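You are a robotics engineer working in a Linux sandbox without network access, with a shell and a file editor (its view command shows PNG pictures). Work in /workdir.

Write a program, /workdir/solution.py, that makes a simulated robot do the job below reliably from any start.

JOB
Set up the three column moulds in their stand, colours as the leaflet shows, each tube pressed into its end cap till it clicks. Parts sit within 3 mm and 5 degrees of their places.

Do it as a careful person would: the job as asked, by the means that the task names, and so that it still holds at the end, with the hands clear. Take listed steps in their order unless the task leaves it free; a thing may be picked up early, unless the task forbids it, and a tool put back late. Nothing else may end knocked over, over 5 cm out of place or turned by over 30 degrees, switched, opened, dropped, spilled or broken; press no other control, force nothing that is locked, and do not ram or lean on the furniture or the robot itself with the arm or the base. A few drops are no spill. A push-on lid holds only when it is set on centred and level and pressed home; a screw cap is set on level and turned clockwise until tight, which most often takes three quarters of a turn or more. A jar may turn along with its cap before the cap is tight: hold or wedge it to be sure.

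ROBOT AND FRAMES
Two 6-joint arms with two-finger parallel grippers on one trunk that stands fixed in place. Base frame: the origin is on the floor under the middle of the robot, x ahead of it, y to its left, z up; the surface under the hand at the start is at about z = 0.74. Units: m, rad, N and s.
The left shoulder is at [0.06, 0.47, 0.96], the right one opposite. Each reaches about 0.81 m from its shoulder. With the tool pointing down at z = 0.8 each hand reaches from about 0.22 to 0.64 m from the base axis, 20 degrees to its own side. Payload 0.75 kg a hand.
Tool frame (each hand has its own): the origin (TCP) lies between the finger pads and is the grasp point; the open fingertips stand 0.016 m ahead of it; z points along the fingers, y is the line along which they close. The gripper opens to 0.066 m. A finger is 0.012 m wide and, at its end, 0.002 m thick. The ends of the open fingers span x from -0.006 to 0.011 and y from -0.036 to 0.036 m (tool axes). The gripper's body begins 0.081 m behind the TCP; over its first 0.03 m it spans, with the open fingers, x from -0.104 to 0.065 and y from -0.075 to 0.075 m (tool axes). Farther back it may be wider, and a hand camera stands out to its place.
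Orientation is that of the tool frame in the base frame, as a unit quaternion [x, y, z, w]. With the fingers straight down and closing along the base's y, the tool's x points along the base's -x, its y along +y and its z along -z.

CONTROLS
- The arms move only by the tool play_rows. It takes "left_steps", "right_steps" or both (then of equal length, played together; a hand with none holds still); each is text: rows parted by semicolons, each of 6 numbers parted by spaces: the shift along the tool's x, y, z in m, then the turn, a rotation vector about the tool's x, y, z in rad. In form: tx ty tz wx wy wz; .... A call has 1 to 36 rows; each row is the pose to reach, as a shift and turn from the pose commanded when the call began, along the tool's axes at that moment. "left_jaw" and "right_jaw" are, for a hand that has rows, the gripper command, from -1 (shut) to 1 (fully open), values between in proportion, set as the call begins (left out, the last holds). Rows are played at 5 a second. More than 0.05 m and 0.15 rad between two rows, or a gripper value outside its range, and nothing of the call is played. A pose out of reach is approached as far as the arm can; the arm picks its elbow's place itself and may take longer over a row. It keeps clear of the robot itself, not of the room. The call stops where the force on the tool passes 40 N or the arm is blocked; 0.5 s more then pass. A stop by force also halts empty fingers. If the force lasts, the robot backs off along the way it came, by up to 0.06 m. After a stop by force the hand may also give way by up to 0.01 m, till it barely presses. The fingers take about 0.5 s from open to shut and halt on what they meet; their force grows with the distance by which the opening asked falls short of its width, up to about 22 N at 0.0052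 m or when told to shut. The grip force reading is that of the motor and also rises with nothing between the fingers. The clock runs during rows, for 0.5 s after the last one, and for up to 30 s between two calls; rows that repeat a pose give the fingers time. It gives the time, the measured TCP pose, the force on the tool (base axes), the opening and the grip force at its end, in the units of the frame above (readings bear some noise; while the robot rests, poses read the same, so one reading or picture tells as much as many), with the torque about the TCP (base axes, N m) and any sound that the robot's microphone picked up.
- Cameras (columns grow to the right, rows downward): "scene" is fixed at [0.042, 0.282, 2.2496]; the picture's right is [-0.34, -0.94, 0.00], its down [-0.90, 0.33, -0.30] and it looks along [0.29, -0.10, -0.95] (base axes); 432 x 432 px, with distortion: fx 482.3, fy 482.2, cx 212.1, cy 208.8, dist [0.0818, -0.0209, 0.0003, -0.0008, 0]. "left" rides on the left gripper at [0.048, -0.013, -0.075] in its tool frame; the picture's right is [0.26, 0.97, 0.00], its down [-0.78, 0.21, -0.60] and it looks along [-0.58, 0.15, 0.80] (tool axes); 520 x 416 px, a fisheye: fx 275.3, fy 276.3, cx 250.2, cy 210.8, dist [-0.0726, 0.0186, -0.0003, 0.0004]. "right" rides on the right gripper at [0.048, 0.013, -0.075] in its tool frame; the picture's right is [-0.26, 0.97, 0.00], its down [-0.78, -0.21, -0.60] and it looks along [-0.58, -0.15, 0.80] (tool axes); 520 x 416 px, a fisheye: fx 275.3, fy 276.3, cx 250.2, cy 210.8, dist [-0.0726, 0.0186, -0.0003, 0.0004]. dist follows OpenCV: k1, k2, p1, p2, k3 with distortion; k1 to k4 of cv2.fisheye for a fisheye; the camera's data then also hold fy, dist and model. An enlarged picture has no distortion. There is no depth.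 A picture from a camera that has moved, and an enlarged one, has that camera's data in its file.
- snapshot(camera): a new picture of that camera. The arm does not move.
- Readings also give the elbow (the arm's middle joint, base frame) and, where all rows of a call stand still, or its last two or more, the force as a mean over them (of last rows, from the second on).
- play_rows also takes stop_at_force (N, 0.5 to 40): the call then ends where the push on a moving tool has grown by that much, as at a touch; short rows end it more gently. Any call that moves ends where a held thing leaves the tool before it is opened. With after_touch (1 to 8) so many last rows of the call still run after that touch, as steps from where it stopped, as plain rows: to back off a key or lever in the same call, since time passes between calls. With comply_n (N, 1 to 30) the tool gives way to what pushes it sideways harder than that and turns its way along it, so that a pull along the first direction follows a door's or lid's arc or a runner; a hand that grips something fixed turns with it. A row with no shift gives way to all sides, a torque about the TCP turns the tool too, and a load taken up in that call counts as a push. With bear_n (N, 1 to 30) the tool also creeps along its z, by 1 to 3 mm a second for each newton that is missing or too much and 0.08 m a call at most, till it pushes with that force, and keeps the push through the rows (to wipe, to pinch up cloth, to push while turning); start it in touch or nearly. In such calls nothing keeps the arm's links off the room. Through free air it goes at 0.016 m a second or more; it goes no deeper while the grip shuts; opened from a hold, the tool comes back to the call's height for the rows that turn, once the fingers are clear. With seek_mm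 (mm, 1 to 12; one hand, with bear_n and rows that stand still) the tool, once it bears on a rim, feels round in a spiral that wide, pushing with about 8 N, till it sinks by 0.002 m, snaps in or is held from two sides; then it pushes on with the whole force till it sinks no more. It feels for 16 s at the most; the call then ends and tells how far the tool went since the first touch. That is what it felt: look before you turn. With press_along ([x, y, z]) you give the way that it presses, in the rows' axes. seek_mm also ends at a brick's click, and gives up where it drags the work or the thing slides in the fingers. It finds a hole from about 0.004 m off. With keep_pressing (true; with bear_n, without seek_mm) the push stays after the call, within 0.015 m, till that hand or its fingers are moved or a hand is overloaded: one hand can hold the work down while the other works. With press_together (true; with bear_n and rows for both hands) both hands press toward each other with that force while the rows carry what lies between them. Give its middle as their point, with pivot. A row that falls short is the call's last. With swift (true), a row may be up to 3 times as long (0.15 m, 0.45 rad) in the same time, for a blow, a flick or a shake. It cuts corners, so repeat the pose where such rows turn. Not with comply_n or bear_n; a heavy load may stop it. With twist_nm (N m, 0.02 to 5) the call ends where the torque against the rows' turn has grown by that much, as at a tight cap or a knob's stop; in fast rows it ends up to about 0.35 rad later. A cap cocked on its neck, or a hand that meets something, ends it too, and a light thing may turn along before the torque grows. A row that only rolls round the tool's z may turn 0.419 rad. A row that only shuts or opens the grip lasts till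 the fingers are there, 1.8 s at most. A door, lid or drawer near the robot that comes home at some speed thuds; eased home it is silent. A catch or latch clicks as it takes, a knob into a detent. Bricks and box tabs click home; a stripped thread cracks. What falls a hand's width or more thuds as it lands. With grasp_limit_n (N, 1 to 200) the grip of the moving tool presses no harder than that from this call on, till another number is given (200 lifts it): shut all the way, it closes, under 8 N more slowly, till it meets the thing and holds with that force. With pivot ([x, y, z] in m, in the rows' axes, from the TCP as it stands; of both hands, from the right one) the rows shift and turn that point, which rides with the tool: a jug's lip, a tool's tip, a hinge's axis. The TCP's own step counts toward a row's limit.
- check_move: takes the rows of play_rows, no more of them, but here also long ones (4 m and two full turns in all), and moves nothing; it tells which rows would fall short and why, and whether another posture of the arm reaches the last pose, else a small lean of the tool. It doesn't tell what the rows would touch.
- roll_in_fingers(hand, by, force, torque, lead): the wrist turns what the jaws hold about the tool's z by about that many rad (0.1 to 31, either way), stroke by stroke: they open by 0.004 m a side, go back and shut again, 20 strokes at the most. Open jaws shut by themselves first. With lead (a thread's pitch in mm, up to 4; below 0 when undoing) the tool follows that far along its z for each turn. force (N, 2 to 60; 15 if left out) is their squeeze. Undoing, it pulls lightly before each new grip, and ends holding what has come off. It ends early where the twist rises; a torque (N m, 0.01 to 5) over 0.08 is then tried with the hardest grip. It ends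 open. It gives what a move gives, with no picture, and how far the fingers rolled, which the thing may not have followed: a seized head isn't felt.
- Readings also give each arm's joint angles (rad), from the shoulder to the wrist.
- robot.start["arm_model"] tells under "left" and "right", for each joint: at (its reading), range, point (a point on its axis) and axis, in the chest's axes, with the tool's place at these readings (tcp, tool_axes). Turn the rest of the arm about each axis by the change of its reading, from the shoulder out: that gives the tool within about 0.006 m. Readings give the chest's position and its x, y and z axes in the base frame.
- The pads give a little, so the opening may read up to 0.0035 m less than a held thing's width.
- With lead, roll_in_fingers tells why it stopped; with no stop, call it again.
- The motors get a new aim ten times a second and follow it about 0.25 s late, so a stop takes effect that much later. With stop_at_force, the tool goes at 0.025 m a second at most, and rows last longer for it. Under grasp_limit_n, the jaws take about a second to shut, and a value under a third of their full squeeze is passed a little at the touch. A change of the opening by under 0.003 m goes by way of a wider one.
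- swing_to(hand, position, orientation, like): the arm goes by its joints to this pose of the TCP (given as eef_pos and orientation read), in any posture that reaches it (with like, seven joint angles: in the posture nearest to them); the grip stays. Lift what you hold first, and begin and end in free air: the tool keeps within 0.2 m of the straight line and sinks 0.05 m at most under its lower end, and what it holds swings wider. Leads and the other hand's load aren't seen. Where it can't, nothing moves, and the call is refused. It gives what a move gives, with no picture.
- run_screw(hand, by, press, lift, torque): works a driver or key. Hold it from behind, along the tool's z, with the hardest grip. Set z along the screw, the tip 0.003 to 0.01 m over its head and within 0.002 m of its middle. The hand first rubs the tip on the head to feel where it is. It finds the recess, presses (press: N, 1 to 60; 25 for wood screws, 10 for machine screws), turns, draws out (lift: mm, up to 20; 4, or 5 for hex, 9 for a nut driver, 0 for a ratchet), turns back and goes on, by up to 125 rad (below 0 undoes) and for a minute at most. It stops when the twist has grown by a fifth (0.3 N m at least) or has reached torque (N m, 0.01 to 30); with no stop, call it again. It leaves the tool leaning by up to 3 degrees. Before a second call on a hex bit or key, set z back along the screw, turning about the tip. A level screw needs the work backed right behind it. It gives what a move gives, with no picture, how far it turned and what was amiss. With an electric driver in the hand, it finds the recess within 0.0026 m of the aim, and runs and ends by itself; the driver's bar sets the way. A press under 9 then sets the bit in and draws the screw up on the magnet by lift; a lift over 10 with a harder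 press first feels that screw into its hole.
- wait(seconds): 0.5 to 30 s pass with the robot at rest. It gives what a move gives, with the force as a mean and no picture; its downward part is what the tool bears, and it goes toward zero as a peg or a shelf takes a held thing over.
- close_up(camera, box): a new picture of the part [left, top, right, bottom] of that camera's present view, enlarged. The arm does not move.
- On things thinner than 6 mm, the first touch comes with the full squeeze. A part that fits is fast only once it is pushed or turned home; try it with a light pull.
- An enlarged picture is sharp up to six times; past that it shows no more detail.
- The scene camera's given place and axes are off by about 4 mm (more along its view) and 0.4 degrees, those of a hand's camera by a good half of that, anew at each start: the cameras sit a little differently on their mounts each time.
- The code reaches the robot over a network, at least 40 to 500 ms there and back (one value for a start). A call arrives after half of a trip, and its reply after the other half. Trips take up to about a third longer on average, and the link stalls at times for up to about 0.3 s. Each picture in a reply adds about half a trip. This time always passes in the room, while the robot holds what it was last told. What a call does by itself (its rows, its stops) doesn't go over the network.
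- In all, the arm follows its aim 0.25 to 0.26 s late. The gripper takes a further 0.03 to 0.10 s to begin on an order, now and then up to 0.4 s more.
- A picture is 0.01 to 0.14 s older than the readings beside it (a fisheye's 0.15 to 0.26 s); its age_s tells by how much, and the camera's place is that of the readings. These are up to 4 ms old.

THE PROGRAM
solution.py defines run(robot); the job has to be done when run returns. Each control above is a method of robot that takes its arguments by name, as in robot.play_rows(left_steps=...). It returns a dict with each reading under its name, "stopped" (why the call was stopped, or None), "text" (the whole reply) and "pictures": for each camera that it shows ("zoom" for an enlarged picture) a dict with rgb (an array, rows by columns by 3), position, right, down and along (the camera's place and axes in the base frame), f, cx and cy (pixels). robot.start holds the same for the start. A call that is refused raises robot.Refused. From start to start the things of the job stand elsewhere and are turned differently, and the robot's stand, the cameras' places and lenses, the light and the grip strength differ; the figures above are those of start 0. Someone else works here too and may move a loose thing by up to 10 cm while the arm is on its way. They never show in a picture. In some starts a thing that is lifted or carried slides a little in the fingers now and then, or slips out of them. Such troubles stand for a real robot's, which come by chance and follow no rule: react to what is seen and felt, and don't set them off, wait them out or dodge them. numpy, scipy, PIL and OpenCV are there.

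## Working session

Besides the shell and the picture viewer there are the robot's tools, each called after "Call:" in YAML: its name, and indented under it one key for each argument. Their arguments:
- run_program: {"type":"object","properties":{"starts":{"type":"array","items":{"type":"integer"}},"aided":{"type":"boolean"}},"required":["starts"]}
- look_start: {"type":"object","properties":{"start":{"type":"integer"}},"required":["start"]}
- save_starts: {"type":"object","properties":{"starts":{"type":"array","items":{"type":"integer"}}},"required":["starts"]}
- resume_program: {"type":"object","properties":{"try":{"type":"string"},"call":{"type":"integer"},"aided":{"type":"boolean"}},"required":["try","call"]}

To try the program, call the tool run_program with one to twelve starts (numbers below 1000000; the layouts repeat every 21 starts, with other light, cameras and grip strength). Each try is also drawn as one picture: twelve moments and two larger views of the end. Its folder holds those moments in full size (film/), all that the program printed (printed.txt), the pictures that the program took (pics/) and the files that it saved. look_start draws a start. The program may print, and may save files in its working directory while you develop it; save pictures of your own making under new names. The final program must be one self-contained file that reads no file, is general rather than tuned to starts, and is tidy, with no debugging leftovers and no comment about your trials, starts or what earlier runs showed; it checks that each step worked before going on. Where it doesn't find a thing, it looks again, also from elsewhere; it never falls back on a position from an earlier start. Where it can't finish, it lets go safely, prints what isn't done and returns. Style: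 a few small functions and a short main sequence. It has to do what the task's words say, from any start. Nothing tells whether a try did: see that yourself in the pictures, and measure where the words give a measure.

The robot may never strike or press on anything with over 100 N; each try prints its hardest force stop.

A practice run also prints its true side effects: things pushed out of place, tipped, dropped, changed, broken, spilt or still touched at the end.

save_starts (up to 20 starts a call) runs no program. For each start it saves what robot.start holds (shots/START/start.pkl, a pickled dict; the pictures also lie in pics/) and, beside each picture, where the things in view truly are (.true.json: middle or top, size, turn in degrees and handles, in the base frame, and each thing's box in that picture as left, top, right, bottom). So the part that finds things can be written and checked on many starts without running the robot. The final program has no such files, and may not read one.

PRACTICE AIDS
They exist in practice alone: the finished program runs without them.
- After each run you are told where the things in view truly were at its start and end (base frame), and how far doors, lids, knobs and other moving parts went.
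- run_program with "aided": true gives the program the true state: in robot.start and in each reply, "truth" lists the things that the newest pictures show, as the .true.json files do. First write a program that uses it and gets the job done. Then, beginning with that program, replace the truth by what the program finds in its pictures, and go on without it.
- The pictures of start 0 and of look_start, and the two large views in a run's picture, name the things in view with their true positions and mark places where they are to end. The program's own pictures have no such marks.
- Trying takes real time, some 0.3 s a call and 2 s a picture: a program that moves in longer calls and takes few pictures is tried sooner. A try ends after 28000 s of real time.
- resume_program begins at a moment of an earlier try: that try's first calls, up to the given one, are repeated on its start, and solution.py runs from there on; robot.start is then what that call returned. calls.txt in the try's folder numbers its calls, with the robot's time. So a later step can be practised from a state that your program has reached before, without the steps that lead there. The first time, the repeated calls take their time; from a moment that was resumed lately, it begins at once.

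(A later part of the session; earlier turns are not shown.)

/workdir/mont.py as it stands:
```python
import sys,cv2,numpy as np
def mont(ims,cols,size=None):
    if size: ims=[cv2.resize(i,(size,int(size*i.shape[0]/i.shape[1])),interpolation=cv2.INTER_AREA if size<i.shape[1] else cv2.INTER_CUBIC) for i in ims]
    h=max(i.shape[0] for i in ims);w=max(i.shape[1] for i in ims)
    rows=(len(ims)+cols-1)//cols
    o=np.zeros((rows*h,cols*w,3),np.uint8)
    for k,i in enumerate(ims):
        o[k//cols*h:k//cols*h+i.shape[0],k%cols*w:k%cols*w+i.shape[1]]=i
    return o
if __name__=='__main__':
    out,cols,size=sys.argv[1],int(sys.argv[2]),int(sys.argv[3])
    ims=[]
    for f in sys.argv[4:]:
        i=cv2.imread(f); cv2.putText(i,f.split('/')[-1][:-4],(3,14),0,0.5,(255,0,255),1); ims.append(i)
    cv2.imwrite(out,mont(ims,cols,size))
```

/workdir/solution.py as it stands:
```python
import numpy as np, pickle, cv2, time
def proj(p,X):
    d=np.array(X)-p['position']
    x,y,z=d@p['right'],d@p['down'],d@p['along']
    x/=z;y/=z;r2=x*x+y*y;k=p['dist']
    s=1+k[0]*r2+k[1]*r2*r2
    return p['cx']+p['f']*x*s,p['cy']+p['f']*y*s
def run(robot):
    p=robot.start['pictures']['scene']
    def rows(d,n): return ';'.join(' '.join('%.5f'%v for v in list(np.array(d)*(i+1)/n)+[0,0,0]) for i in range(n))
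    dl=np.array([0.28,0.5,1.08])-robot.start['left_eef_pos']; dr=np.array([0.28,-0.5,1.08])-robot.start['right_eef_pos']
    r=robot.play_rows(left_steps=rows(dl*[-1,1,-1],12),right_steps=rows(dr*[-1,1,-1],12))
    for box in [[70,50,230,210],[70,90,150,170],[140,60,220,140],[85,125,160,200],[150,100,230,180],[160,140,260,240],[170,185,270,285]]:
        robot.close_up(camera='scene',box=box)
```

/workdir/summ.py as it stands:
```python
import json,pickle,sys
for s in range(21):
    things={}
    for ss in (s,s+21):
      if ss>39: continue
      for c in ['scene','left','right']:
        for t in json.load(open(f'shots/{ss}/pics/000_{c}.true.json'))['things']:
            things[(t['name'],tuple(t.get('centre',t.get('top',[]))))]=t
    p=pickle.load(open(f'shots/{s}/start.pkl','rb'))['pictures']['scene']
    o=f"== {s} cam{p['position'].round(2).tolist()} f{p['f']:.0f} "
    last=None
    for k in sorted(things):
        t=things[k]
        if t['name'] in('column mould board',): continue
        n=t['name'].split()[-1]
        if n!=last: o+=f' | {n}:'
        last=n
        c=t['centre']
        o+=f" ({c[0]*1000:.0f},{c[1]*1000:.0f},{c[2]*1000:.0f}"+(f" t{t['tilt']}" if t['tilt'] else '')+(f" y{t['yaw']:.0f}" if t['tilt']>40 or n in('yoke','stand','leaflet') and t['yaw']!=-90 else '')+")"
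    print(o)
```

View /workdir/pics/a.png

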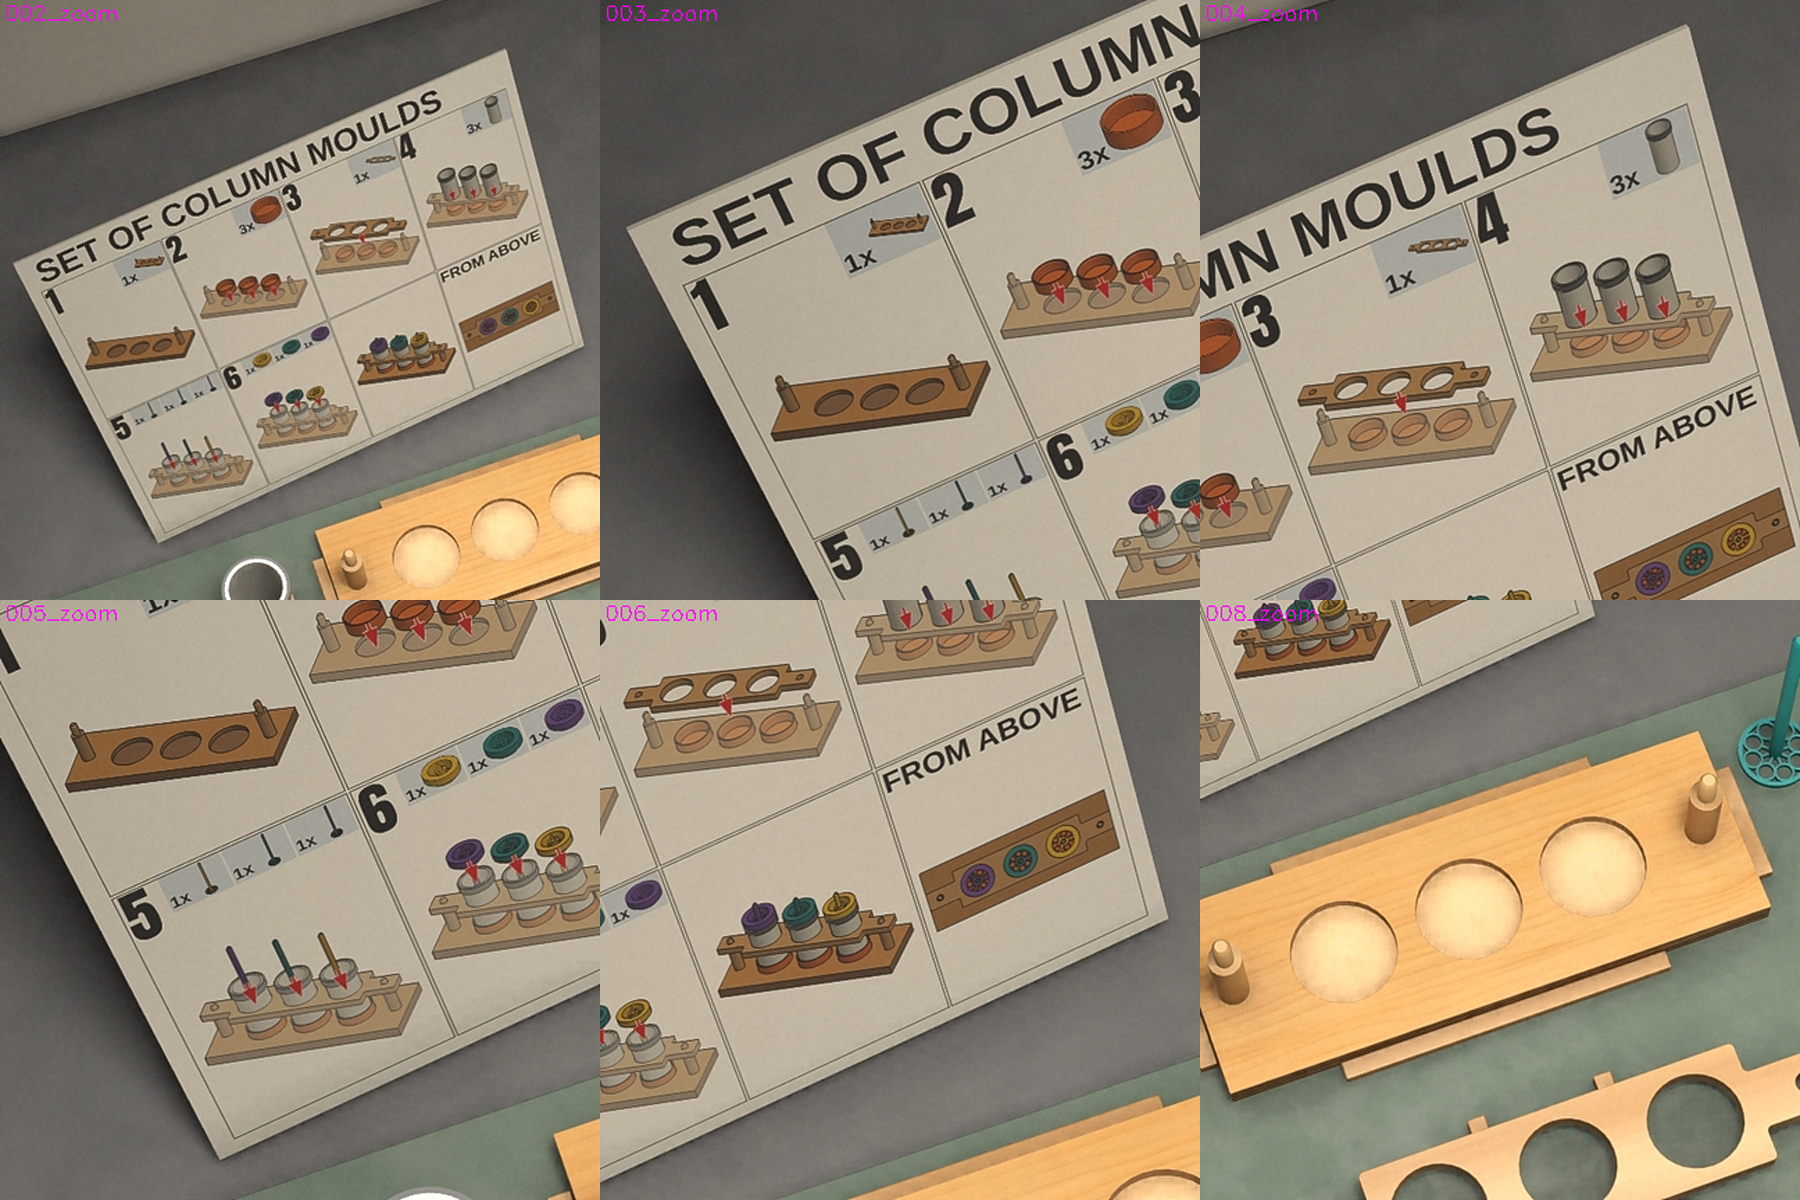

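View /workdir/runs/005_start0/film.png

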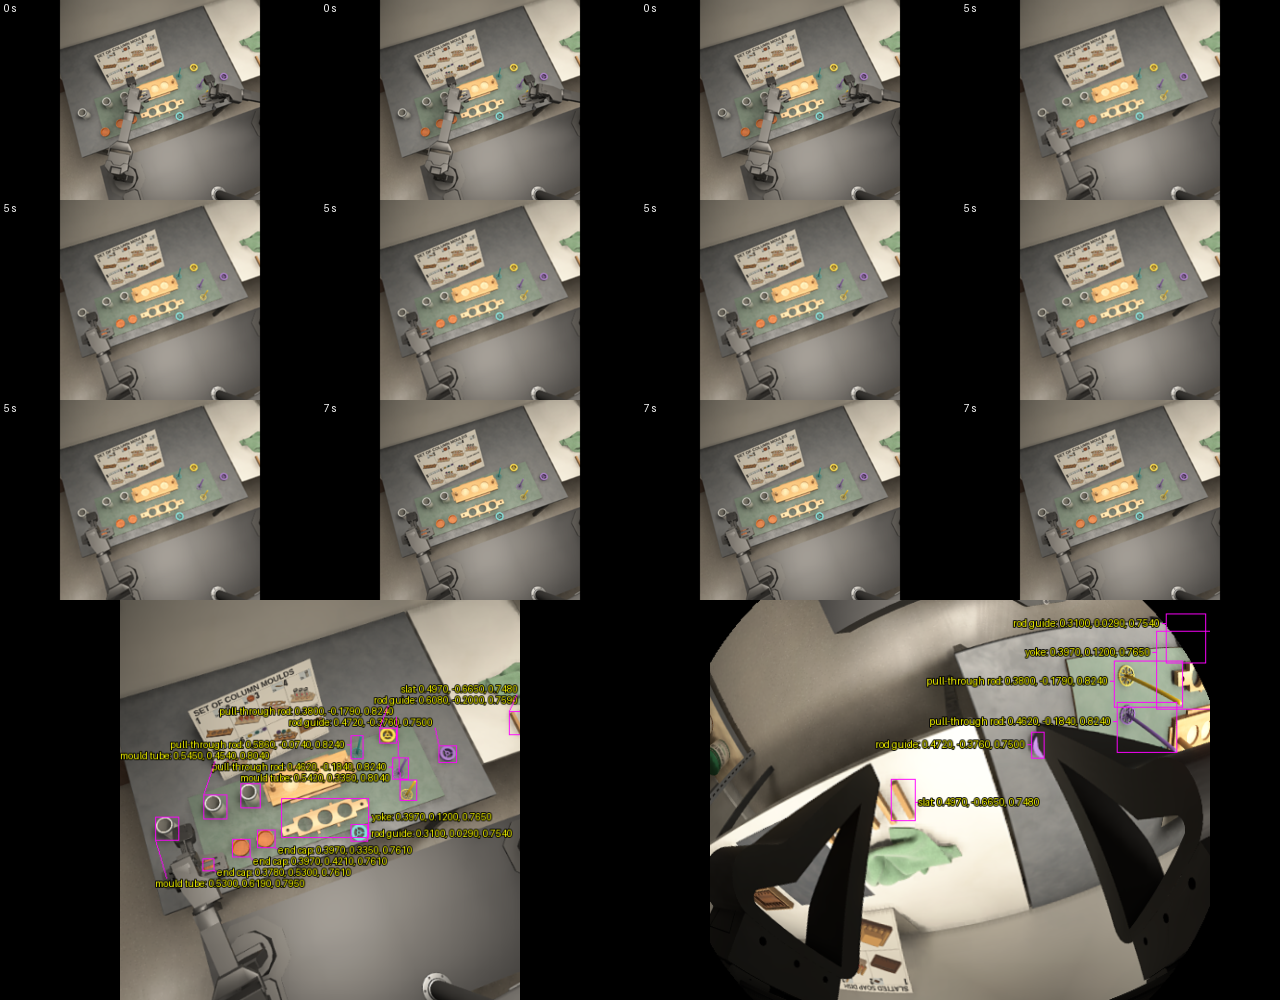

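```bash
cd /workdir; mkdir -p dev
cat > dev/base.py <<'E'
import numpy as np, pickle, cv2, time, os
from scipy.spatial.transform import Rotation as Rot
def Rz(a): c,s=np.cos(a),np.sin(a); return np.array([[c,-s,0],[s,c,0],[0,0,1.]])
def Ry(a): c,s=np.cos(a),np.sin(a); return np.array([[c,0,s],[0,1.,0],[-s,0,c]])
def Rx(a): c,s=np.cos(a),np.sin(a); return np.array([[1.,0,0],[0,c,-s],[0,s,c]])
def pose(R=np.eye(3),p=(0,0,0)):
    T=np.eye(4);T[:3,:3]=R;T[:3,3]=p;return T
inv=np.linalg.inv
def rv(R): return Rot.from_matrix(R).as_rotvec()
UP=np.hypot(.3,.06);UA=np.arctan2(.06,.3);FO=.3;TL=.1997
def shoulder(h): return np.array([.06,.47 if h=='left' else -.47,.96])
def fk(h,a):
    R1=Rz(a[0]);R2=R1@Ry(a[1]+UA);R3=R1@Ry(a[1]+a[2]);R=R3@Rz(a[3])@Ry(a[4])@Rz(a[5])
    return pose(R,shoulder(h)+UP*R2[:,2]+FO*R3[:,2]+TL*R[:,2])
def ik(h,T,flip=False):
    w=T[:3,3]-TL*T[:3,2]-shoulder(h);d=np.linalg.norm(w)
    if d>UP+FO: return None
    a1=np.arctan2(w[1],w[0]);b=np.arccos((d*d-UP*UP-FO*FO)/(2*UP*FO))
    a2=np.arctan2(np.hypot(w[0],w[1]),w[2])-np.arctan2(FO*np.sin(b),UP+FO*np.cos(b))-UA
    a3=b+UA
    M=(Rz(a1)@Ry(a2+a3)).T@T[:3,:3]
    s=-1 if flip else 1
    return np.array([a1,a2,a3,np.arctan2(s*M[1,2],s*M[0,2]),s*np.arccos(np.clip(M[2,2],-1,1)),np.arctan2(s*M[2,1],-s*M[2,0])])
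def joints(h,r):
    q=np.array(r[h+'_joint angles'])[[0,1,3,4,5,6]]
    return q*([-1,1,1,-1,1,-1] if h=='left' else 1)
def reading(h,r): return pose(Rot.from_quat(r[h+'_orientation']).as_matrix(),r[h+'_eef_pos'])
class Rec:
    def __init__(s,robot):
        s.robot=robot;s.log=[('start',{},robot.start,{})];s.last=robot.start
        s.cmd={h:reading(h,robot.start) for h in('left','right')};s.tag=''
    def call(s,name,**k):
        t=time.time();r=getattr(s.robot,name)(**k)
        if 'left_eef_pos' in r: s.last=r
        s.log.append((name,k,r,dict(cmd={h:T.copy() for h,T in s.cmd.items()},tag=s.tag,last={a:b for a,b in s.last.items() if a!='pictures'},dt=time.time()-t)))
        return r
    def play(s,h,Ts,**k):
        for i in range(0,len(Ts),36):
            rows=[]
            for T in Ts[i:i+36]:
                D=inv(s.cmd[h])@T;rows.append(' '.join('%.6f'%v for v in [*D[:3,3],*rv(D[:3,:3])]))
            s.cmd[h]=Ts[i:i+36][-1].copy()
            r=s.call('play_rows',**{h+'_steps':';'.join(rows)},**k)
            if r['stopped']: print('STOP',s.tag,r['stopped']);break
        return r
    def movej(s,h,a,a0=None,**k):
        if a0 is None:
            a0=ik(h,s.cmd[h]); m=joints(h,s.last)
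            if m[4]<0: a0=ik(h,s.cmd[h],True)
            a0=m+(a0-m+np.pi)%(2*np.pi)-np.pi
        a=np.array(a,float)
        n=1
        while 1:
            Ts=[fk(h,a0+(a-a0)*i/n) for i in range(n+1)]
            D=[inv(A)@B for A,B in zip(Ts,Ts[1:])]
            if max(max(np.linalg.norm(d[:3,3])/.04,np.linalg.norm(rv(d[:3,:3]))/.14) for d in D)<1: break
            n+=1
        return s.play(h,Ts[1:],**k)
    def save(s): pickle.dump(s.log,open('log.pkl','wb'))
def proj(p,X):
    d=np.array(X)-p['position']
    x,y,z=d@p['right'],d@p['down'],d@p['along']
    k=p.get('dist',[0,0,0,0])
    if p.get('model')=='fisheye':
        r=np.hypot(x,y);t=np.arctan2(r,z);s=t*(1+k[0]*t**2+k[1]*t**4+k[2]*t**6+k[3]*t**8)/r
    else:
        x=x/z;y=y/z;r2=x*x+y*y;s=1+k[0]*r2+k[1]*r2*r2
    return np.stack([p['cx']+p['f']*x*s,p['cy']+p.get('fy',p['f'])*y*s],-1)
E
cat > dev/e1.py <<'E'
def run(robot):
    print(os.getcwd())
    R=Rec(robot);p=robot.start['pictures']['scene']
    try:
        R.movej('right',[-.2,-.3,1.8,0,1.6,0])
        def zoom(X,h):
            u,v=proj(p,X);R.call('close_up',camera='scene',box=[int(u-h),int(v-h),int(u+h),int(v+h)])
        z=np.array([0,-1.,0])
        for x,jaw in(([-1,0,0],1),([0,0,-1],1),([0,0,-1],-1),([1,0,0],-1)):
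            x=np.array(x,float);T=pose(np.c_[x,np.cross(z,x),z],[.26,-.11,1.1])
            a=ik('left',T);print(a.round(2))
            r=R.movej('left',a,left_jaw=jaw)
            print((joints('left',r)-a).round(3),r['left_eef_pos'],fk('left',joints('left',r))[:3,3].round(4))
            zoom(T[:3,3]-.09*z,60)
            R.call('snapshot',camera='left')
        r=R.call('close_up',camera='left',box=[130,100,390,308]);print(r['text'],{k:v for k,v in r['pictures']['zoom'].items() if k!='rgb'},r['pictures']['zoom']['rgb'].shape)
        r=R.call('close_up',camera='left',box=[60,20,260,220]);print(r['text'],{k:v for k,v in r['pictures']['zoom'].items() if k!='rgb'},r['pictures']['zoom']['rgb'].shape)
        r=R.call('close_up',camera='left',box=[0,0,520,416]);print(r['text'],{k:v for k,v in r['pictures']['zoom'].items() if k!='rgb'},r['pictures']['zoom']['rgb'].shape)
        a=np.array([-.7,.6,1.0,0,.8,0.])
        R.movej('left',a)
        for j in range(6):
            for d in (.1,0,-.1,0):
                b=a.copy();b[j]+=d
                r=R.movej('left',b);print(j,d,(ik('left',reading('left',r))-b).round(4),r['left_wrist_force'])
        r=R.call('wait',seconds=3);print('wait',(ik('left',reading('left',r))-b).round(4),r['left_wrist_force'])
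        T=fk('left',a+.1)
        r=R.call('swing_to',hand='left',position=T[:3,3].tolist(),orientation=Rot.from_matrix(T[:3,:3]).as_quat().tolist());print('swing',(ik('left',reading('left',r))-a-.1).round(4),r['text'])
        R.cmd['left']=T
        for d in (0,-.1,0):
            r=R.movej('left',a+d);print(d,(ik('left',reading('left',r))-a-d).round(4),r['left_wrist_force'])
        print(R.call('check_move',left_steps='0 0 0.5 0 0 0'))
        print(R.call('check_move',left_steps='0 0 0 0 0 0'))
    finally: R.save()
E
cat dev/base.py dev/e1.py > solution.py
```

```text
(no output)
```

Call:
run_program:
  starts: [19]
  aided: true

```text
start 19: the program ran to its end; ended at 71 s after 48 calls; force stops 0; side effects: none; picture: runs/006_start19/film.png
truly, at the start (base frame, m): yoke middle [0.447, 0.02, 0.765], turned -90.0 degrees; end cap middle [0.447, 0.235, 0.761], turned -90.0 degrees; pull-through rod middle [0.759, -0.445, 0.815], turned 94.0 degrees; rod guide middle [0.423, -0.245, 0.759], turned -3.0 degrees; end cap middle [0.447, 0.321, 0.761], turned -90.0 degrees; pull-through rod middle [0.651, -0.197, 0.824], turned -21.0 degrees; rod guide middle [0.36, -0.367, 0.754], turned 94.0 degrees; end cap middle [0.447, 0.52, 0.752], turned 103.0 degrees; pull-through rod middle [0.53, -0.399, 0.824], turned -89.0 degrees; rod guide middle [0.545, -0.299, 0.759], turned 67.0 degrees; mould tube middle [0.592, 0.235, 0.804], turned 90.0 degrees; mould tube middle [0.569, 0.395, 0.804], turned 2.0 degrees; mould tube middle [0.601, 0.482, 0.795], turned 48.0 degrees; column mould board middle [0.532, 0.02, 0.749], turned -90.0 degrees; column stand middle [0.602, 0.02, 0.793], turned -90.0 degrees
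truly, at the end (base frame, m): yoke middle [0.447, 0.02, 0.765], turned -90.0 degrees; end cap middle [0.447, 0.235, 0.761], turned -90.0 degrees; pull-through rod middle [0.759, -0.445, 0.815], turned 94.0 degrees; rod guide middle [0.423, -0.245, 0.759], turned -3.0 degrees; pull-through rod middle [0.651, -0.197, 0.824], turned -21.0 degrees; rod guide middle [0.36, -0.367, 0.754], turned 94.0 degrees; end cap middle [0.447, 0.52, 0.752], turned 103.0 degrees; pull-through rod middle [0.53, -0.399, 0.824], turned -89.0 degrees; rod guide middle [0.545, -0.299, 0.759], turned 67.0 degrees; mould tube middle [0.592, 0.235, 0.804], turned 90.0 degrees; mould tube middle [0.569, 0.395, 0.804], turned 2.0 degrees; mould tube middle [0.601, 0.482, 0.795], turned 48.0 degrees; column stand middle [0.602, 0.02, 0.793], turned -90.0 degrees; column mould board middle [0.532, 0.02, 0.749], turned -90.0 degrees; leaflet middle [0.84, 0.106, 0.873], turned -87.0 degrees
re': [0.84, 0.106, 0.873], 'size': [0.42, 0.193, 0.265], 'yaw': -87.0, 'tilt': 0, 'foot_top_z': [0.74, 1.005]}], 'pictures': {}}
{'stopped': None, 'text': 'every row is in reach', 'every row is in reach': '', 'truth': [{'name': 'yoke', 'centre': [0.447, 0.02, 0.765], 'size': [0.31, 0.068, 0.012], 'yaw': -90.0, 'tilt': 0, 'foot_top_z': [0.759, 0.771]}, {'name': 'end cap', 'centre': [0.447, 0.235, 0.761], 'size': [0.057, 0.057, 0.024], 'yaw': -90.0, 'tilt': 0, 'foot_top_z': [0.749, 0.773]}, {'name': 'pull-through rod', 'centre': [0.759, -0.445, 0.815], 'size': [0.042, 0.042, 0.15], 'yaw': 94.0, 'tilt': 0, 'foot_top_z': [0.74, 0.89]}, {'name': 'rod guide', 'centre': [0.423, -0.245, 0.759], 'size': [0.055, 0.055, 0.021], 'yaw': -3.0, 'tilt': 0, 'foot_top_z': [0.749, 0.77]}, {'name': 'end cap', 'centre': [0.447, 0.321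, 0.761], 'size': [0.057, 0.057, 0.024], 'yaw': -90.0, 'tilt': 0, 'foot_top_z': [0.749, 0.773]}, {'name': 'pull-through rod', 'centre': [0.651, -0.197, 0.824], 'size': [0.042, 0.042, 0.15], 'yaw': -21.0, 'tilt': 0, 'foot_top_z': [0.749, 0.899]}, {'name': 'rod guide', 'centre': [0.36, -0.367, 0.754], 'size': [0.055, 0.055, 0.021], 'yaw': 94.0, 'tilt': 11, 'foot_top_z': [0.738, 0.77]}, {'name': 'end cap', 'centre': [0.447, 0.52, 0.752], 'size': [0.057, 0.057, 0.024], 'yaw': 103.0, 'tilt': 0, 'foot_top_z': [0.74, 0.764]}, {'name': 'pull-through rod', 'centre': [0.53, -0.399, 0.824], 'size': [0.042, 0.042, 0.15], 'yaw': -89.0, 'tilt': 0, 'foot_top_z': [0.749, 0.899]}, {'name': 'rod guide', 'centre': [0.545, -0.299, 0.759], 'size': [0.055, 0.055, 0.021], 'yaw': 67.0, 'tilt': 0, 'foot_top_z': [0.749, 0.77]}, {'name': 'mould tube', 'centre': [0.592, 0.235, 0.804], 'size': [0.055, 0.055, 0.11], 'yaw': 90.0, 'tilt': 0, 'foot_top_z': [0.749, 0.859]}, {'name': 'mould tube', 'centre': [0.569, 0.395, 0.804], 'size': [0.055, 0.055, 0.11], 'yaw': 2.0, 'tilt': 0, 'foot_top_z': [0.749, 0.859]}, {'name': 'mould tube', 'centre': [0.601, 0.482, 0.795], 'size': [0.055, 0.055, 0.11], 'yaw': 48.0, 'tilt': 0, 'foot_top_z': [0.74, 0.85]}, {'name': 'column stand', 'centre': [0.602, 0.02, 0.793], 'size': [0.31, 0.11, 0.089], 'yaw': -90.0, 'tilt': 0, 'foot_top_z': [0.749, 0.838]}, {'name': 'column mould board', 'centre': [0.532, 0.02, 0.749], 'size': [0.85, 0.3, 0.019], 'yaw': -90.0, 'tilt': 0, 'foot_top_z': [0.74, 0.759]}, {'name': 'leaflet', 'centre': [0.84, 0.106, 0.873], 'size': [0.42, 0.193, 0.265], 'yaw': -87.0, 'tilt': 0, 'foot_top_z': [0.74, 1.005]}], 'pictures': {}}
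```

```bash
cd /workdir; ls runs/006_start19; cut -c1-420 runs/006_start19/printed.txt | grep -v '^\(left\|right\|chest\)'; python3 mont.py pics/a.png 3 0 $(ls runs/006_start19/pics/*zoom*.png) runs/006_start19/pics/004_left.png runs/006_start19/pics/013_left.png
```

```text
calls.txt
film
film.png
log.pkl
pics
printed.txt
solution.py
/workdir/runs/006_start19
[-1.09  0.34  1.66 -2.23  0.63  0.77]
[ 0.003  0.03  -0.012  0.011  0.002 -0.008] [0.2628, -0.1139, 1.0858] [ 0.2628 -0.1143  1.0864]
[-1.09  0.34  1.66 -2.23  0.63  2.34]
[-0.     0.025 -0.005  0.002 -0.005  0.003] [0.2619, -0.1131, 1.0867] [ 0.2621 -0.1135  1.0861]
[-1.09  0.34  1.66 -2.23  0.63  2.34]
[-0.     0.023 -0.003  0.002 -0.005  0.007] [0.2617, -0.1128, 1.0866] [ 0.2618 -0.1131  1.0864]
[-1.09  0.34  1.66 -2.23  0.63 -2.37]
[-0.002  0.02  -0.001 -0.005 -0.007  0.015] [0.2605, -0.1125, 1.0884] [ 0.2612 -0.1129  1.0876]
1.67 times; it has an f, cx and cy of its own {'position': array([ 0.3079, -0.0371,  1.0764]), 'right': array([ 0.2544, -0.021 ,  0.9668]), 'down': array([-0.7765,  0.5915,  0.2172]), 'along': array([-0.5764, -0.806 ,  0.1341]), 'f': 460.6, 'cx': 235.7, 'cy': 275.5, 'age_s': 0.217} (520, 520, 3)
1.53 times; it has an f, cx and cy of its own {'position': array([ 0.3079, -0.0371,  1.0765]), 'right': array([ 0.2543, -0.0209,  0.9669]), 'down': array([-0.7765,  0.5915,  0.217 ]), 'along': array([-0.5764, -0.806 ,  0.1342]), 'f': 420.7, 'cx': 501.0, 'cy': 501.6, 'age_s': 0.199} (520, 520, 3)
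0.44 times; it has an f, cx and cy of its own {'position': array([ 0.3078, -0.037 ,  1.0766]), 'right': array([ 0.2542, -0.0207,  0.9669]), 'down': array([-0.7766,  0.5915,  0.2168]), 'along': array([-0.5764, -0.806 ,  0.1342]), 'f': 121.3, 'cx': 259.8, 'cy': 259.8, 'age_s': 0.216} (520, 520, 3)
0 0.1 [ 0.0004 -0.0061 -0.0017 -0.0083  0.0064  0.0052] [-4.4, 2.2, -1.1]
0 0 [ 0.0064 -0.0045 -0.0044 -0.0132  0.0047  0.009 ] [-4.2, 4.3, -1.8]
0 -0.1 [ 0.0066 -0.0039 -0.0039 -0.0098  0.0034  0.0063] [1.1, -0.8, 0.6]
0 0 [ 0.0023 -0.0037 -0.0009 -0.0094  0.0055  0.0047] [-2.0, 0.4, 0.1]
1 0.1 [ 0.0025 -0.0139  0.0012 -0.0043  0.004   0.0067] [-2.9, 1.3, 0.4]
1 0 [ 0.0026  0.0386 -0.0047 -0.0107  0.0105  0.0085] [0.8, -1.6, -0.5]
1 -0.1 [ 0.003   0.0302  0.0019 -0.0081  0.0007  0.0054] [4.4, -2.7, 1.0]
1 0 [ 0.003  -0.0103 -0.0046 -0.0101  0.0092  0.0063] [-4.6, 4.0, -1.3]
2 0.1 [ 0.0021 -0.0062 -0.012  -0.0097  0.0071  0.0047] [1.3, -1.2, 0.9]
2 0 [ 0.0028 -0.0074 -0.002  -0.0082  0.0112  0.0066] [-4.6, 4.6, -2.0]
2 -0.1 [ 0.0036 -0.0032 -0.0061 -0.0122  0.0153  0.0097] [-3.8, 3.1, -0.9]
2 0 [ 0.0028 -0.0014 -0.0186 -0.009   0.0125  0.0056] [1.0, -1.7, 1.8]
3 0.1 [ 0.0025 -0.0013 -0.0121 -0.0175  0.0102  0.0077] [0.9, -1.1, 0.6]
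3 0 [ 0.0024  0.0008 -0.0102 -0.003   0.0064  0.0096] [1.3, -1.6, 3.0]
3 -0.1 [ 0.001  -0.0003 -0.0071 -0.0038  0.0094  0.004 ] [-2.4, 2.4, -0.5]
3 0 [ 0.0012 -0.0011 -0.0057 -0.016   0.0096  0.0034] [0.6, 0.2, 0.5]
4 0.1 [ 0.0015 -0.0007 -0.0059 -0.0048  0.0014  0.0055] [-2.5, 1.4, -1.5]
4 0 [ 0.0012 -0.0002 -0.0124 -0.0091  0.0203  0.0046] [-2.3, 2.8, -0.7]
4 -0.1 [ 0.0019  0.0012 -0.0129 -0.0139  0.0126  0.008 ] [1.4, -3.2, 2.4]
4 0 [ 0.0013 -0.0002  0.0021 -0.0071 -0.0053  0.0035] [-0.1, -1.3, -1.0]
5 0.1 [ 0.0011 -0.0011  0.0049 -0.0036  0.0014 -0.0073] [-3.6, 3.0, -1.8]
5 0 [ 0.0018 -0.001   0.0044 -0.0068  0.001   0.0071] [-1.7, 0.9, 0.4]
5 -0.1 [ 0.0015  0.0001  0.0016 -0.0053  0.0038  0.0066] [0.1, -0.1, 0.6]
5 0 [ 0.0018 -0.0004  0.0045 -0.0076 -0.0013 -0.0013] [0.2, -0.7, 0.9]
wait [ 0.002   0.001   0.0027 -0.0105  0.0013  0.0041] [1.1, -0.3, 0.0]
swing [-0.0018  0.0066 -0.0041 -0.0046 -0.0012 -0.0037] clock: 65.5
0 [0.0015 0.0508 0.0085 0.0023 0.0155 0.0002] [0.8, -0.1, -1.7]
-0.1 [ 0.0051  0.051   0.0156 -0.0055  0.0069  0.0107] [0.9, 0.3, 0.1]
0 [ 0.0033  0.0024  0.0092 -0.01   -0.0085  0.0033] [1.5, -0.2, 1.0]
{'stopped': None, 'text': 'left hand would fall short: row 1 (row 1: the arm is stretched; short by 0.388 m and 0.0 rad; no clear posture reaches the last pose from here)', 'left hand would fall short': 'row 1 (row 1: the arm is stretched; short by 0.388 m and 0.0 rad; no clear posture reaches the last pose from here)', 'truth': [{'name': 'yoke', 'centre': [0.447, 0.02, 0.765], 'size': [0.31, 0.068, 0.012], 'yaw': -9
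{'stopped': None, 'text': 'every row is in reach', 'every row is in reach': '', 'truth': [{'name': 'yoke', 'centre': [0.447, 0.02, 0.765], 'size': [0.31, 0.068, 0.012], 'yaw': -90.0, 'tilt': 0, 'foot_top_z': [0.759, 0.771]}, {'name': 'end cap', 'centre': [0.447, 0.235, 0.761], 'size': [0.057, 0.057, 0.024], 'yaw': -90.0, 'tilt': 0, 'foot_top_z': [0.749, 0.773]}, {'name': 'pull-through rod', 'centre': [0.759, -0.445, [ WARN:0@0.049] global loadsave.cpp:275 findDecoder imread_('runs/006_start19/pics/004_left.png'): can't open/read file: check file path/integrity
[ WARN:0@0.049] global loadsave.cpp:275 findDecoder imread_('runs/006_start19/pics/013_left.png'): can't open/read file: check file path/integrity
Traceback (most recent call last):
  File "/workdir/mont.py", line 15, in <module>
    cv2.imwrite(out,mont(ims,cols,size))
                    ~~~~^^^^^^^^^^^^^^^
  File "/workdir/mont.py", line 4, in mont
    h=max(i.shape[0] for i in ims);w=max(i.shape[1] for i in ims)
  File "/workdir/mont.py", line 4, in <genexpr>
    h=max(i.shape[0] for i in ims);w=max(i.shape[1] for i in ims)
          ^^^^^^^
AttributeError: 'NoneType' object has no attribute 'shape'
```

View /workdir/pics/a.png

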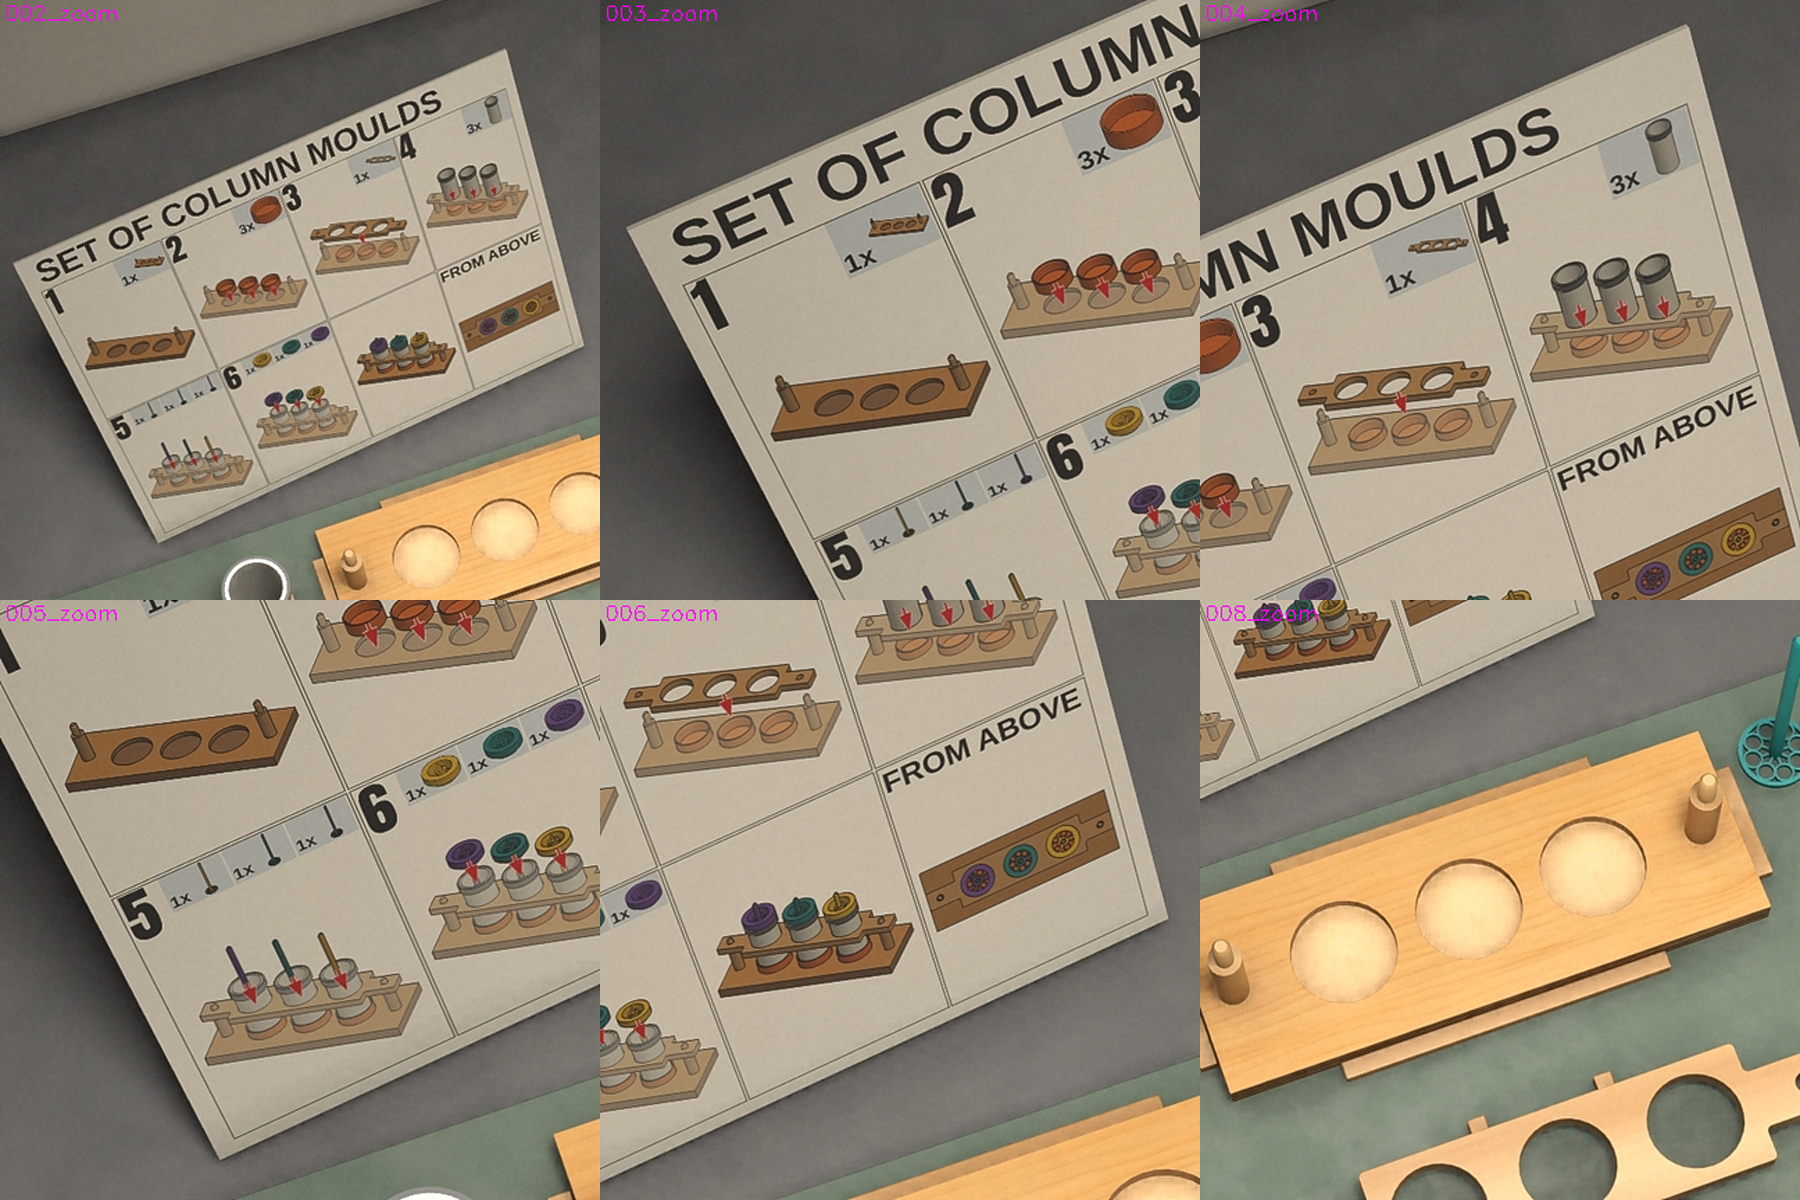

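```bash
cd /workdir; cat > dev/g1.py <<'E'
import sys;sys.path[:0]=['/workdir','/workdir/dev']
from base import *
from mont import mont
L=pickle.load(open('runs/006_start19/log.pkl','rb'))
ims=[];k=0;im2=[]
for n,a,r,m in L:
    if n=='close_up' and a['camera']=='scene':
        p=r['pictures']['zoom'];T=reading('left',m['last'])
        zz,ww=np.meshgrid(np.arange(-.22,.04,.0005),np.arange(-.12,.12,.0005))
        ax=0 if k in(0,3) else 1;k+=1
        X=T[:3,3]+zz[...,None]*T[:3,2]+ww[...,None]*T[:3,ax]
        uv=proj(p,X).astype(np.float32)
        im=cv2.remap(p['rgb'],uv[...,0],uv[...,1],cv2.INTER_CUBIC);im=(255*(im/255.)**.6).astype(np.uint8)
        for z in np.arange(-.22,.041,.02):
            for w in np.arange(-.12,.121,.02): cv2.circle(im,(int(round((z+.22)*2000)),int(round((w+.12)*2000))),2 if abs(z)<1e-6 or abs(w)<1e-6 else 1,(255,0,0),-1)
        ims.append(im)
    elif n=='snapshot': im2.append(r['pictures']['left']['rgb'])
g=lambda im:(255*(im/255.)**.6).astype(np.uint8)
cv2.imwrite('pics/b.png',mont(ims+[g(im2[0]),g(im2[3])],3)[:,:,::-1])
E
python3 dev/g1.py
```

```text
(no output)
```

View /workdir/pics/b.png

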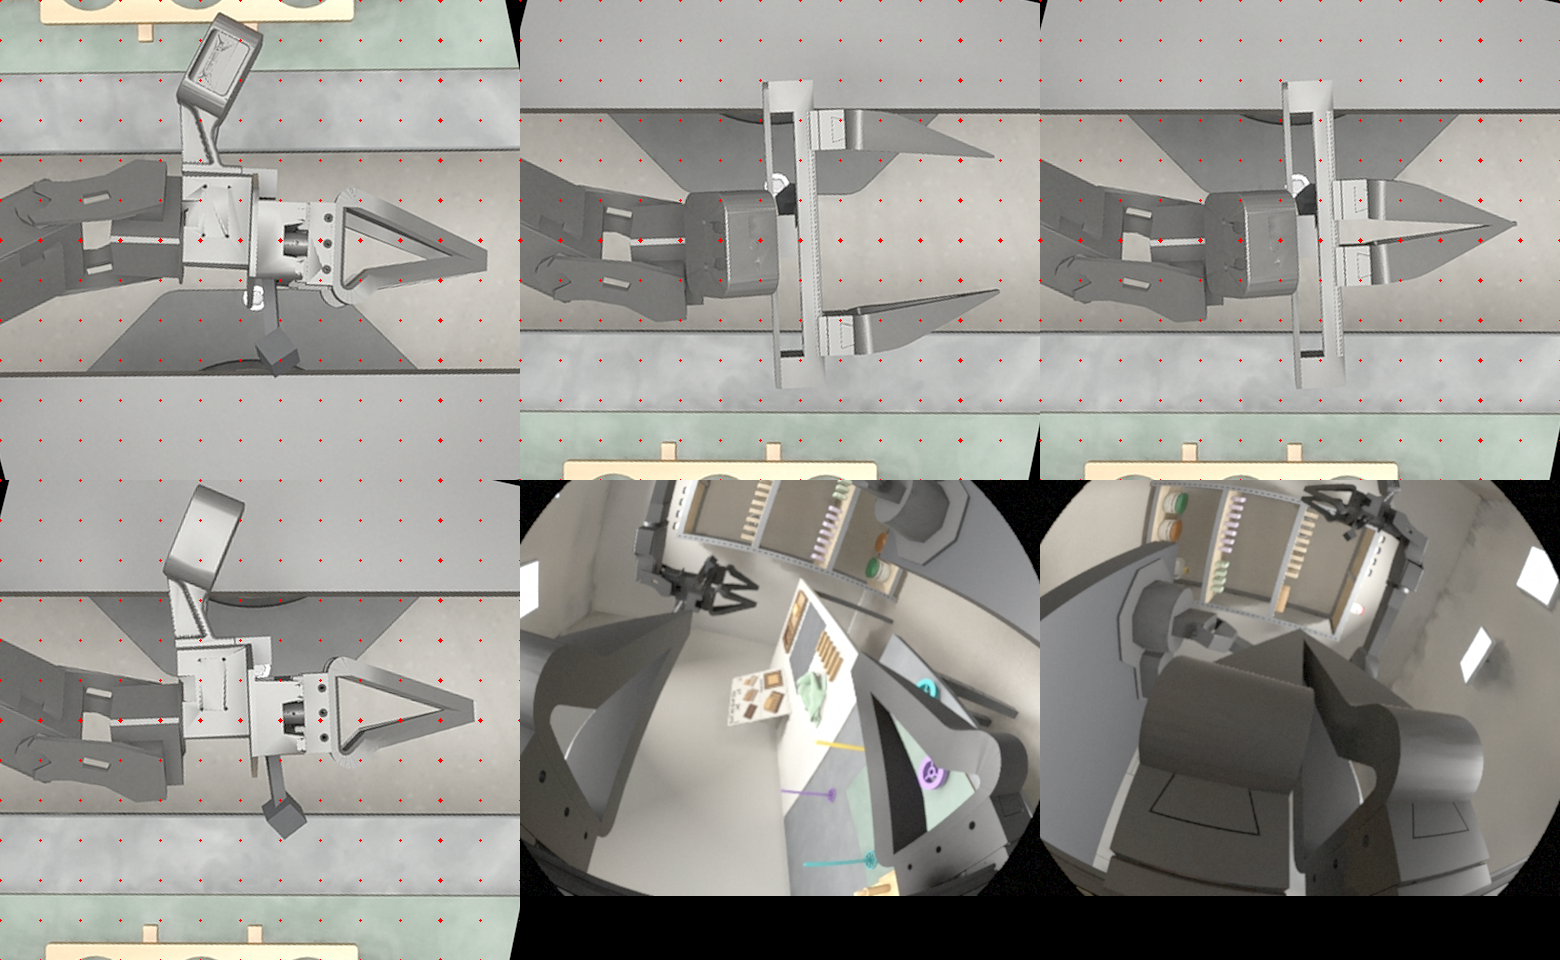

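```bash
cd /workdir
cat >> dev/base.py <<'E'
def campose(p): return pose(np.c_[p['right'],p['down'],p['along']],p['position'])
def lean(az,tilt,roll=0): return Rz(az)@Ry(np.pi-tilt)@Rz(roll)
def view_pose(h,X,dist,tilt,daz=0,roll=0,up=.25):
    d=np.array(X)-shoulder(h);R=lean(np.arctan2(d[1],d[0])+daz,tilt,roll)
    c=np.array([.048,-.013 if h=='left' else .013,-.075]);u=Ry(up)@(-c/np.linalg.norm(c))
    return pose(R,np.array(X)-R@(c+dist*u))
def zoom(R,cam,X,half):
    p=dict(R.robot.start['pictures'][cam])
    if cam!='scene':
        C=reading(cam,R.last)@inv(reading(cam,R.robot.start))@campose(p)
        p.update(position=C[:3,3],right=C[:3,0],down=C[:3,1],along=C[:3,2])
    u,v=proj(p,X);H,W=p['rgb'].shape[:2];h=max(W/12,p['f']*half/np.linalg.norm(X-p['position']))
    return R.call('close_up',camera=cam,box=[max(0,int(u-h)),max(0,int(v-h)),min(W,int(u+h)),min(H,int(v+h))])
E
cat > dev/e2.py <<'E'
def run(robot):
    R=Rec(robot)
    try:
        R.movej('right',[-.2,-.5,1.8,0,1.6,0]);R.movej('left',[.3,-.5,1.8,0,1.6,0])
        S=np.array([.552,.02,.77])
        items=[('left','cap',[.397,.407,.761],.055),('left','tube',[.635,.527,.795],.085),('left','yoke',[.397,.02,.765],.17),('left','yokeend',[.397,.12,.765],.08),('left','stand',S,.17),('left','post',S+[0,.1,.02],.08),
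          ('right','guide',[.424,-.296,.759],.055),('right','rod',[.615,-.459,.815],.1),('right','disc',[.491,-.393,.755],.05),('right','stand',S,.17),('right','post',S+[0,-.1,.02],.08)]
        for h,n,X,half in items:
            R.tag=n;zoom(R,'scene',np.array(X),half)
        for h,n,X,half in items:
            R.tag=n
            if n=='guide': R.movej('left',[.3,-.5,1.8,0,1.6,0])
            for tilt,daz in((-.1,0),(.5,.3)) if n not in('stand','post') else ((.25,0),(.7,.3)):
                T=view_pose(h,X,.32 if h=='right' else .28,tilt,daz);a=ik(h,T)
                if a is None or T[2,3]<.89: print('skip',n,tilt);continue
                R.movej(h,a);R.call('wait',seconds=2)
                zoom(R,h,np.array(X),half)
    finally: R.save()
E
cat dev/base.py dev/e2.py > solution.py
```

```text
(no output)
```

Call:
run_program:
  starts: [6]
  aided: true

```text
start 6: the program ran to its end; ended at 107 s after 71 calls; force stops 0; side effects: none; picture: runs/007_start6/film.png
truly, at the start (base frame, m): yoke middle [0.397, 0.02, 0.765], turned -90.0 degrees; end cap middle [0.397, 0.235, 0.761], turned -90.0 degrees; pull-through rod middle [0.491, -0.393, 0.824], turned 149.0 degrees; rod guide middle [0.622, -0.307, 0.759], turned 114.0 degrees; end cap middle [0.397, 0.321, 0.761], turned -90.0 degrees; pull-through rod middle [0.615, -0.459, 0.815], turned 66.0 degrees; rod guide middle [0.321, -0.366, 0.756], turned 8.0 degrees; end cap middle [0.397, 0.407, 0.761], turned -90.0 degrees; pull-through rod middle [0.345, -0.215, 0.824], turned -93.0 degrees; rod guide middle [0.424, -0.296, 0.759], turned 104.0 degrees; mould tube middle [0.542, 0.235, 0.804], turned 90.0 degrees; mould tube middle [0.542, 0.321, 0.804], turned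 90.0 degrees; mould tube middle [0.635, 0.527, 0.795], turned -167.0 degrees; column mould board middle [0.482, 0.02, 0.749], turned -90.0 degrees; column stand middle [0.552, 0.02, 0.793], turned -90.0 degrees
truly, at the end (base frame, m): yoke middle [0.397, 0.02, 0.765], turned -90.0 degrees; end cap middle [0.397, 0.235, 0.761], turned -90.0 degrees; pull-through rod middle [0.491, -0.393, 0.824], turned 149.0 degrees; rod guide middle [0.622, -0.307, 0.759], turned 114.0 degrees; end cap middle [0.397, 0.321, 0.761], turned -90.0 degrees; pull-through rod middle [0.615, -0.459, 0.815], turned 66.0 degrees; rod guide middle [0.321, -0.366, 0.756], turned 8.0 degrees; end cap middle [0.397, 0.407, 0.761], turned -90.0 degrees; pull-through rod middle [0.345, -0.215, 0.824], turned -93.0 degrees; rod guide middle [0.424, -0.296, 0.759], turned 104.0 degrees; mould tube middle [0.542, 0.235, 0.804], turned 90.0 degrees; mould tube middle [0.542, 0.321, 0.804], turned 90.0 degrees; mould tube middle [0.635, 0.527, 0.795], turned -167.0 degrees; column mould board middle [0.482, 0.02, 0.749], turned -90.0 degrees; column stand middle [0.552, 0.02, 0.793], turned -90.0 degrees; leaflet middle [0.793, 0.003, 0.873], turned -93.0 degrees
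skip tube -0.1
skip stand 0.7
skip rod -0.1
```

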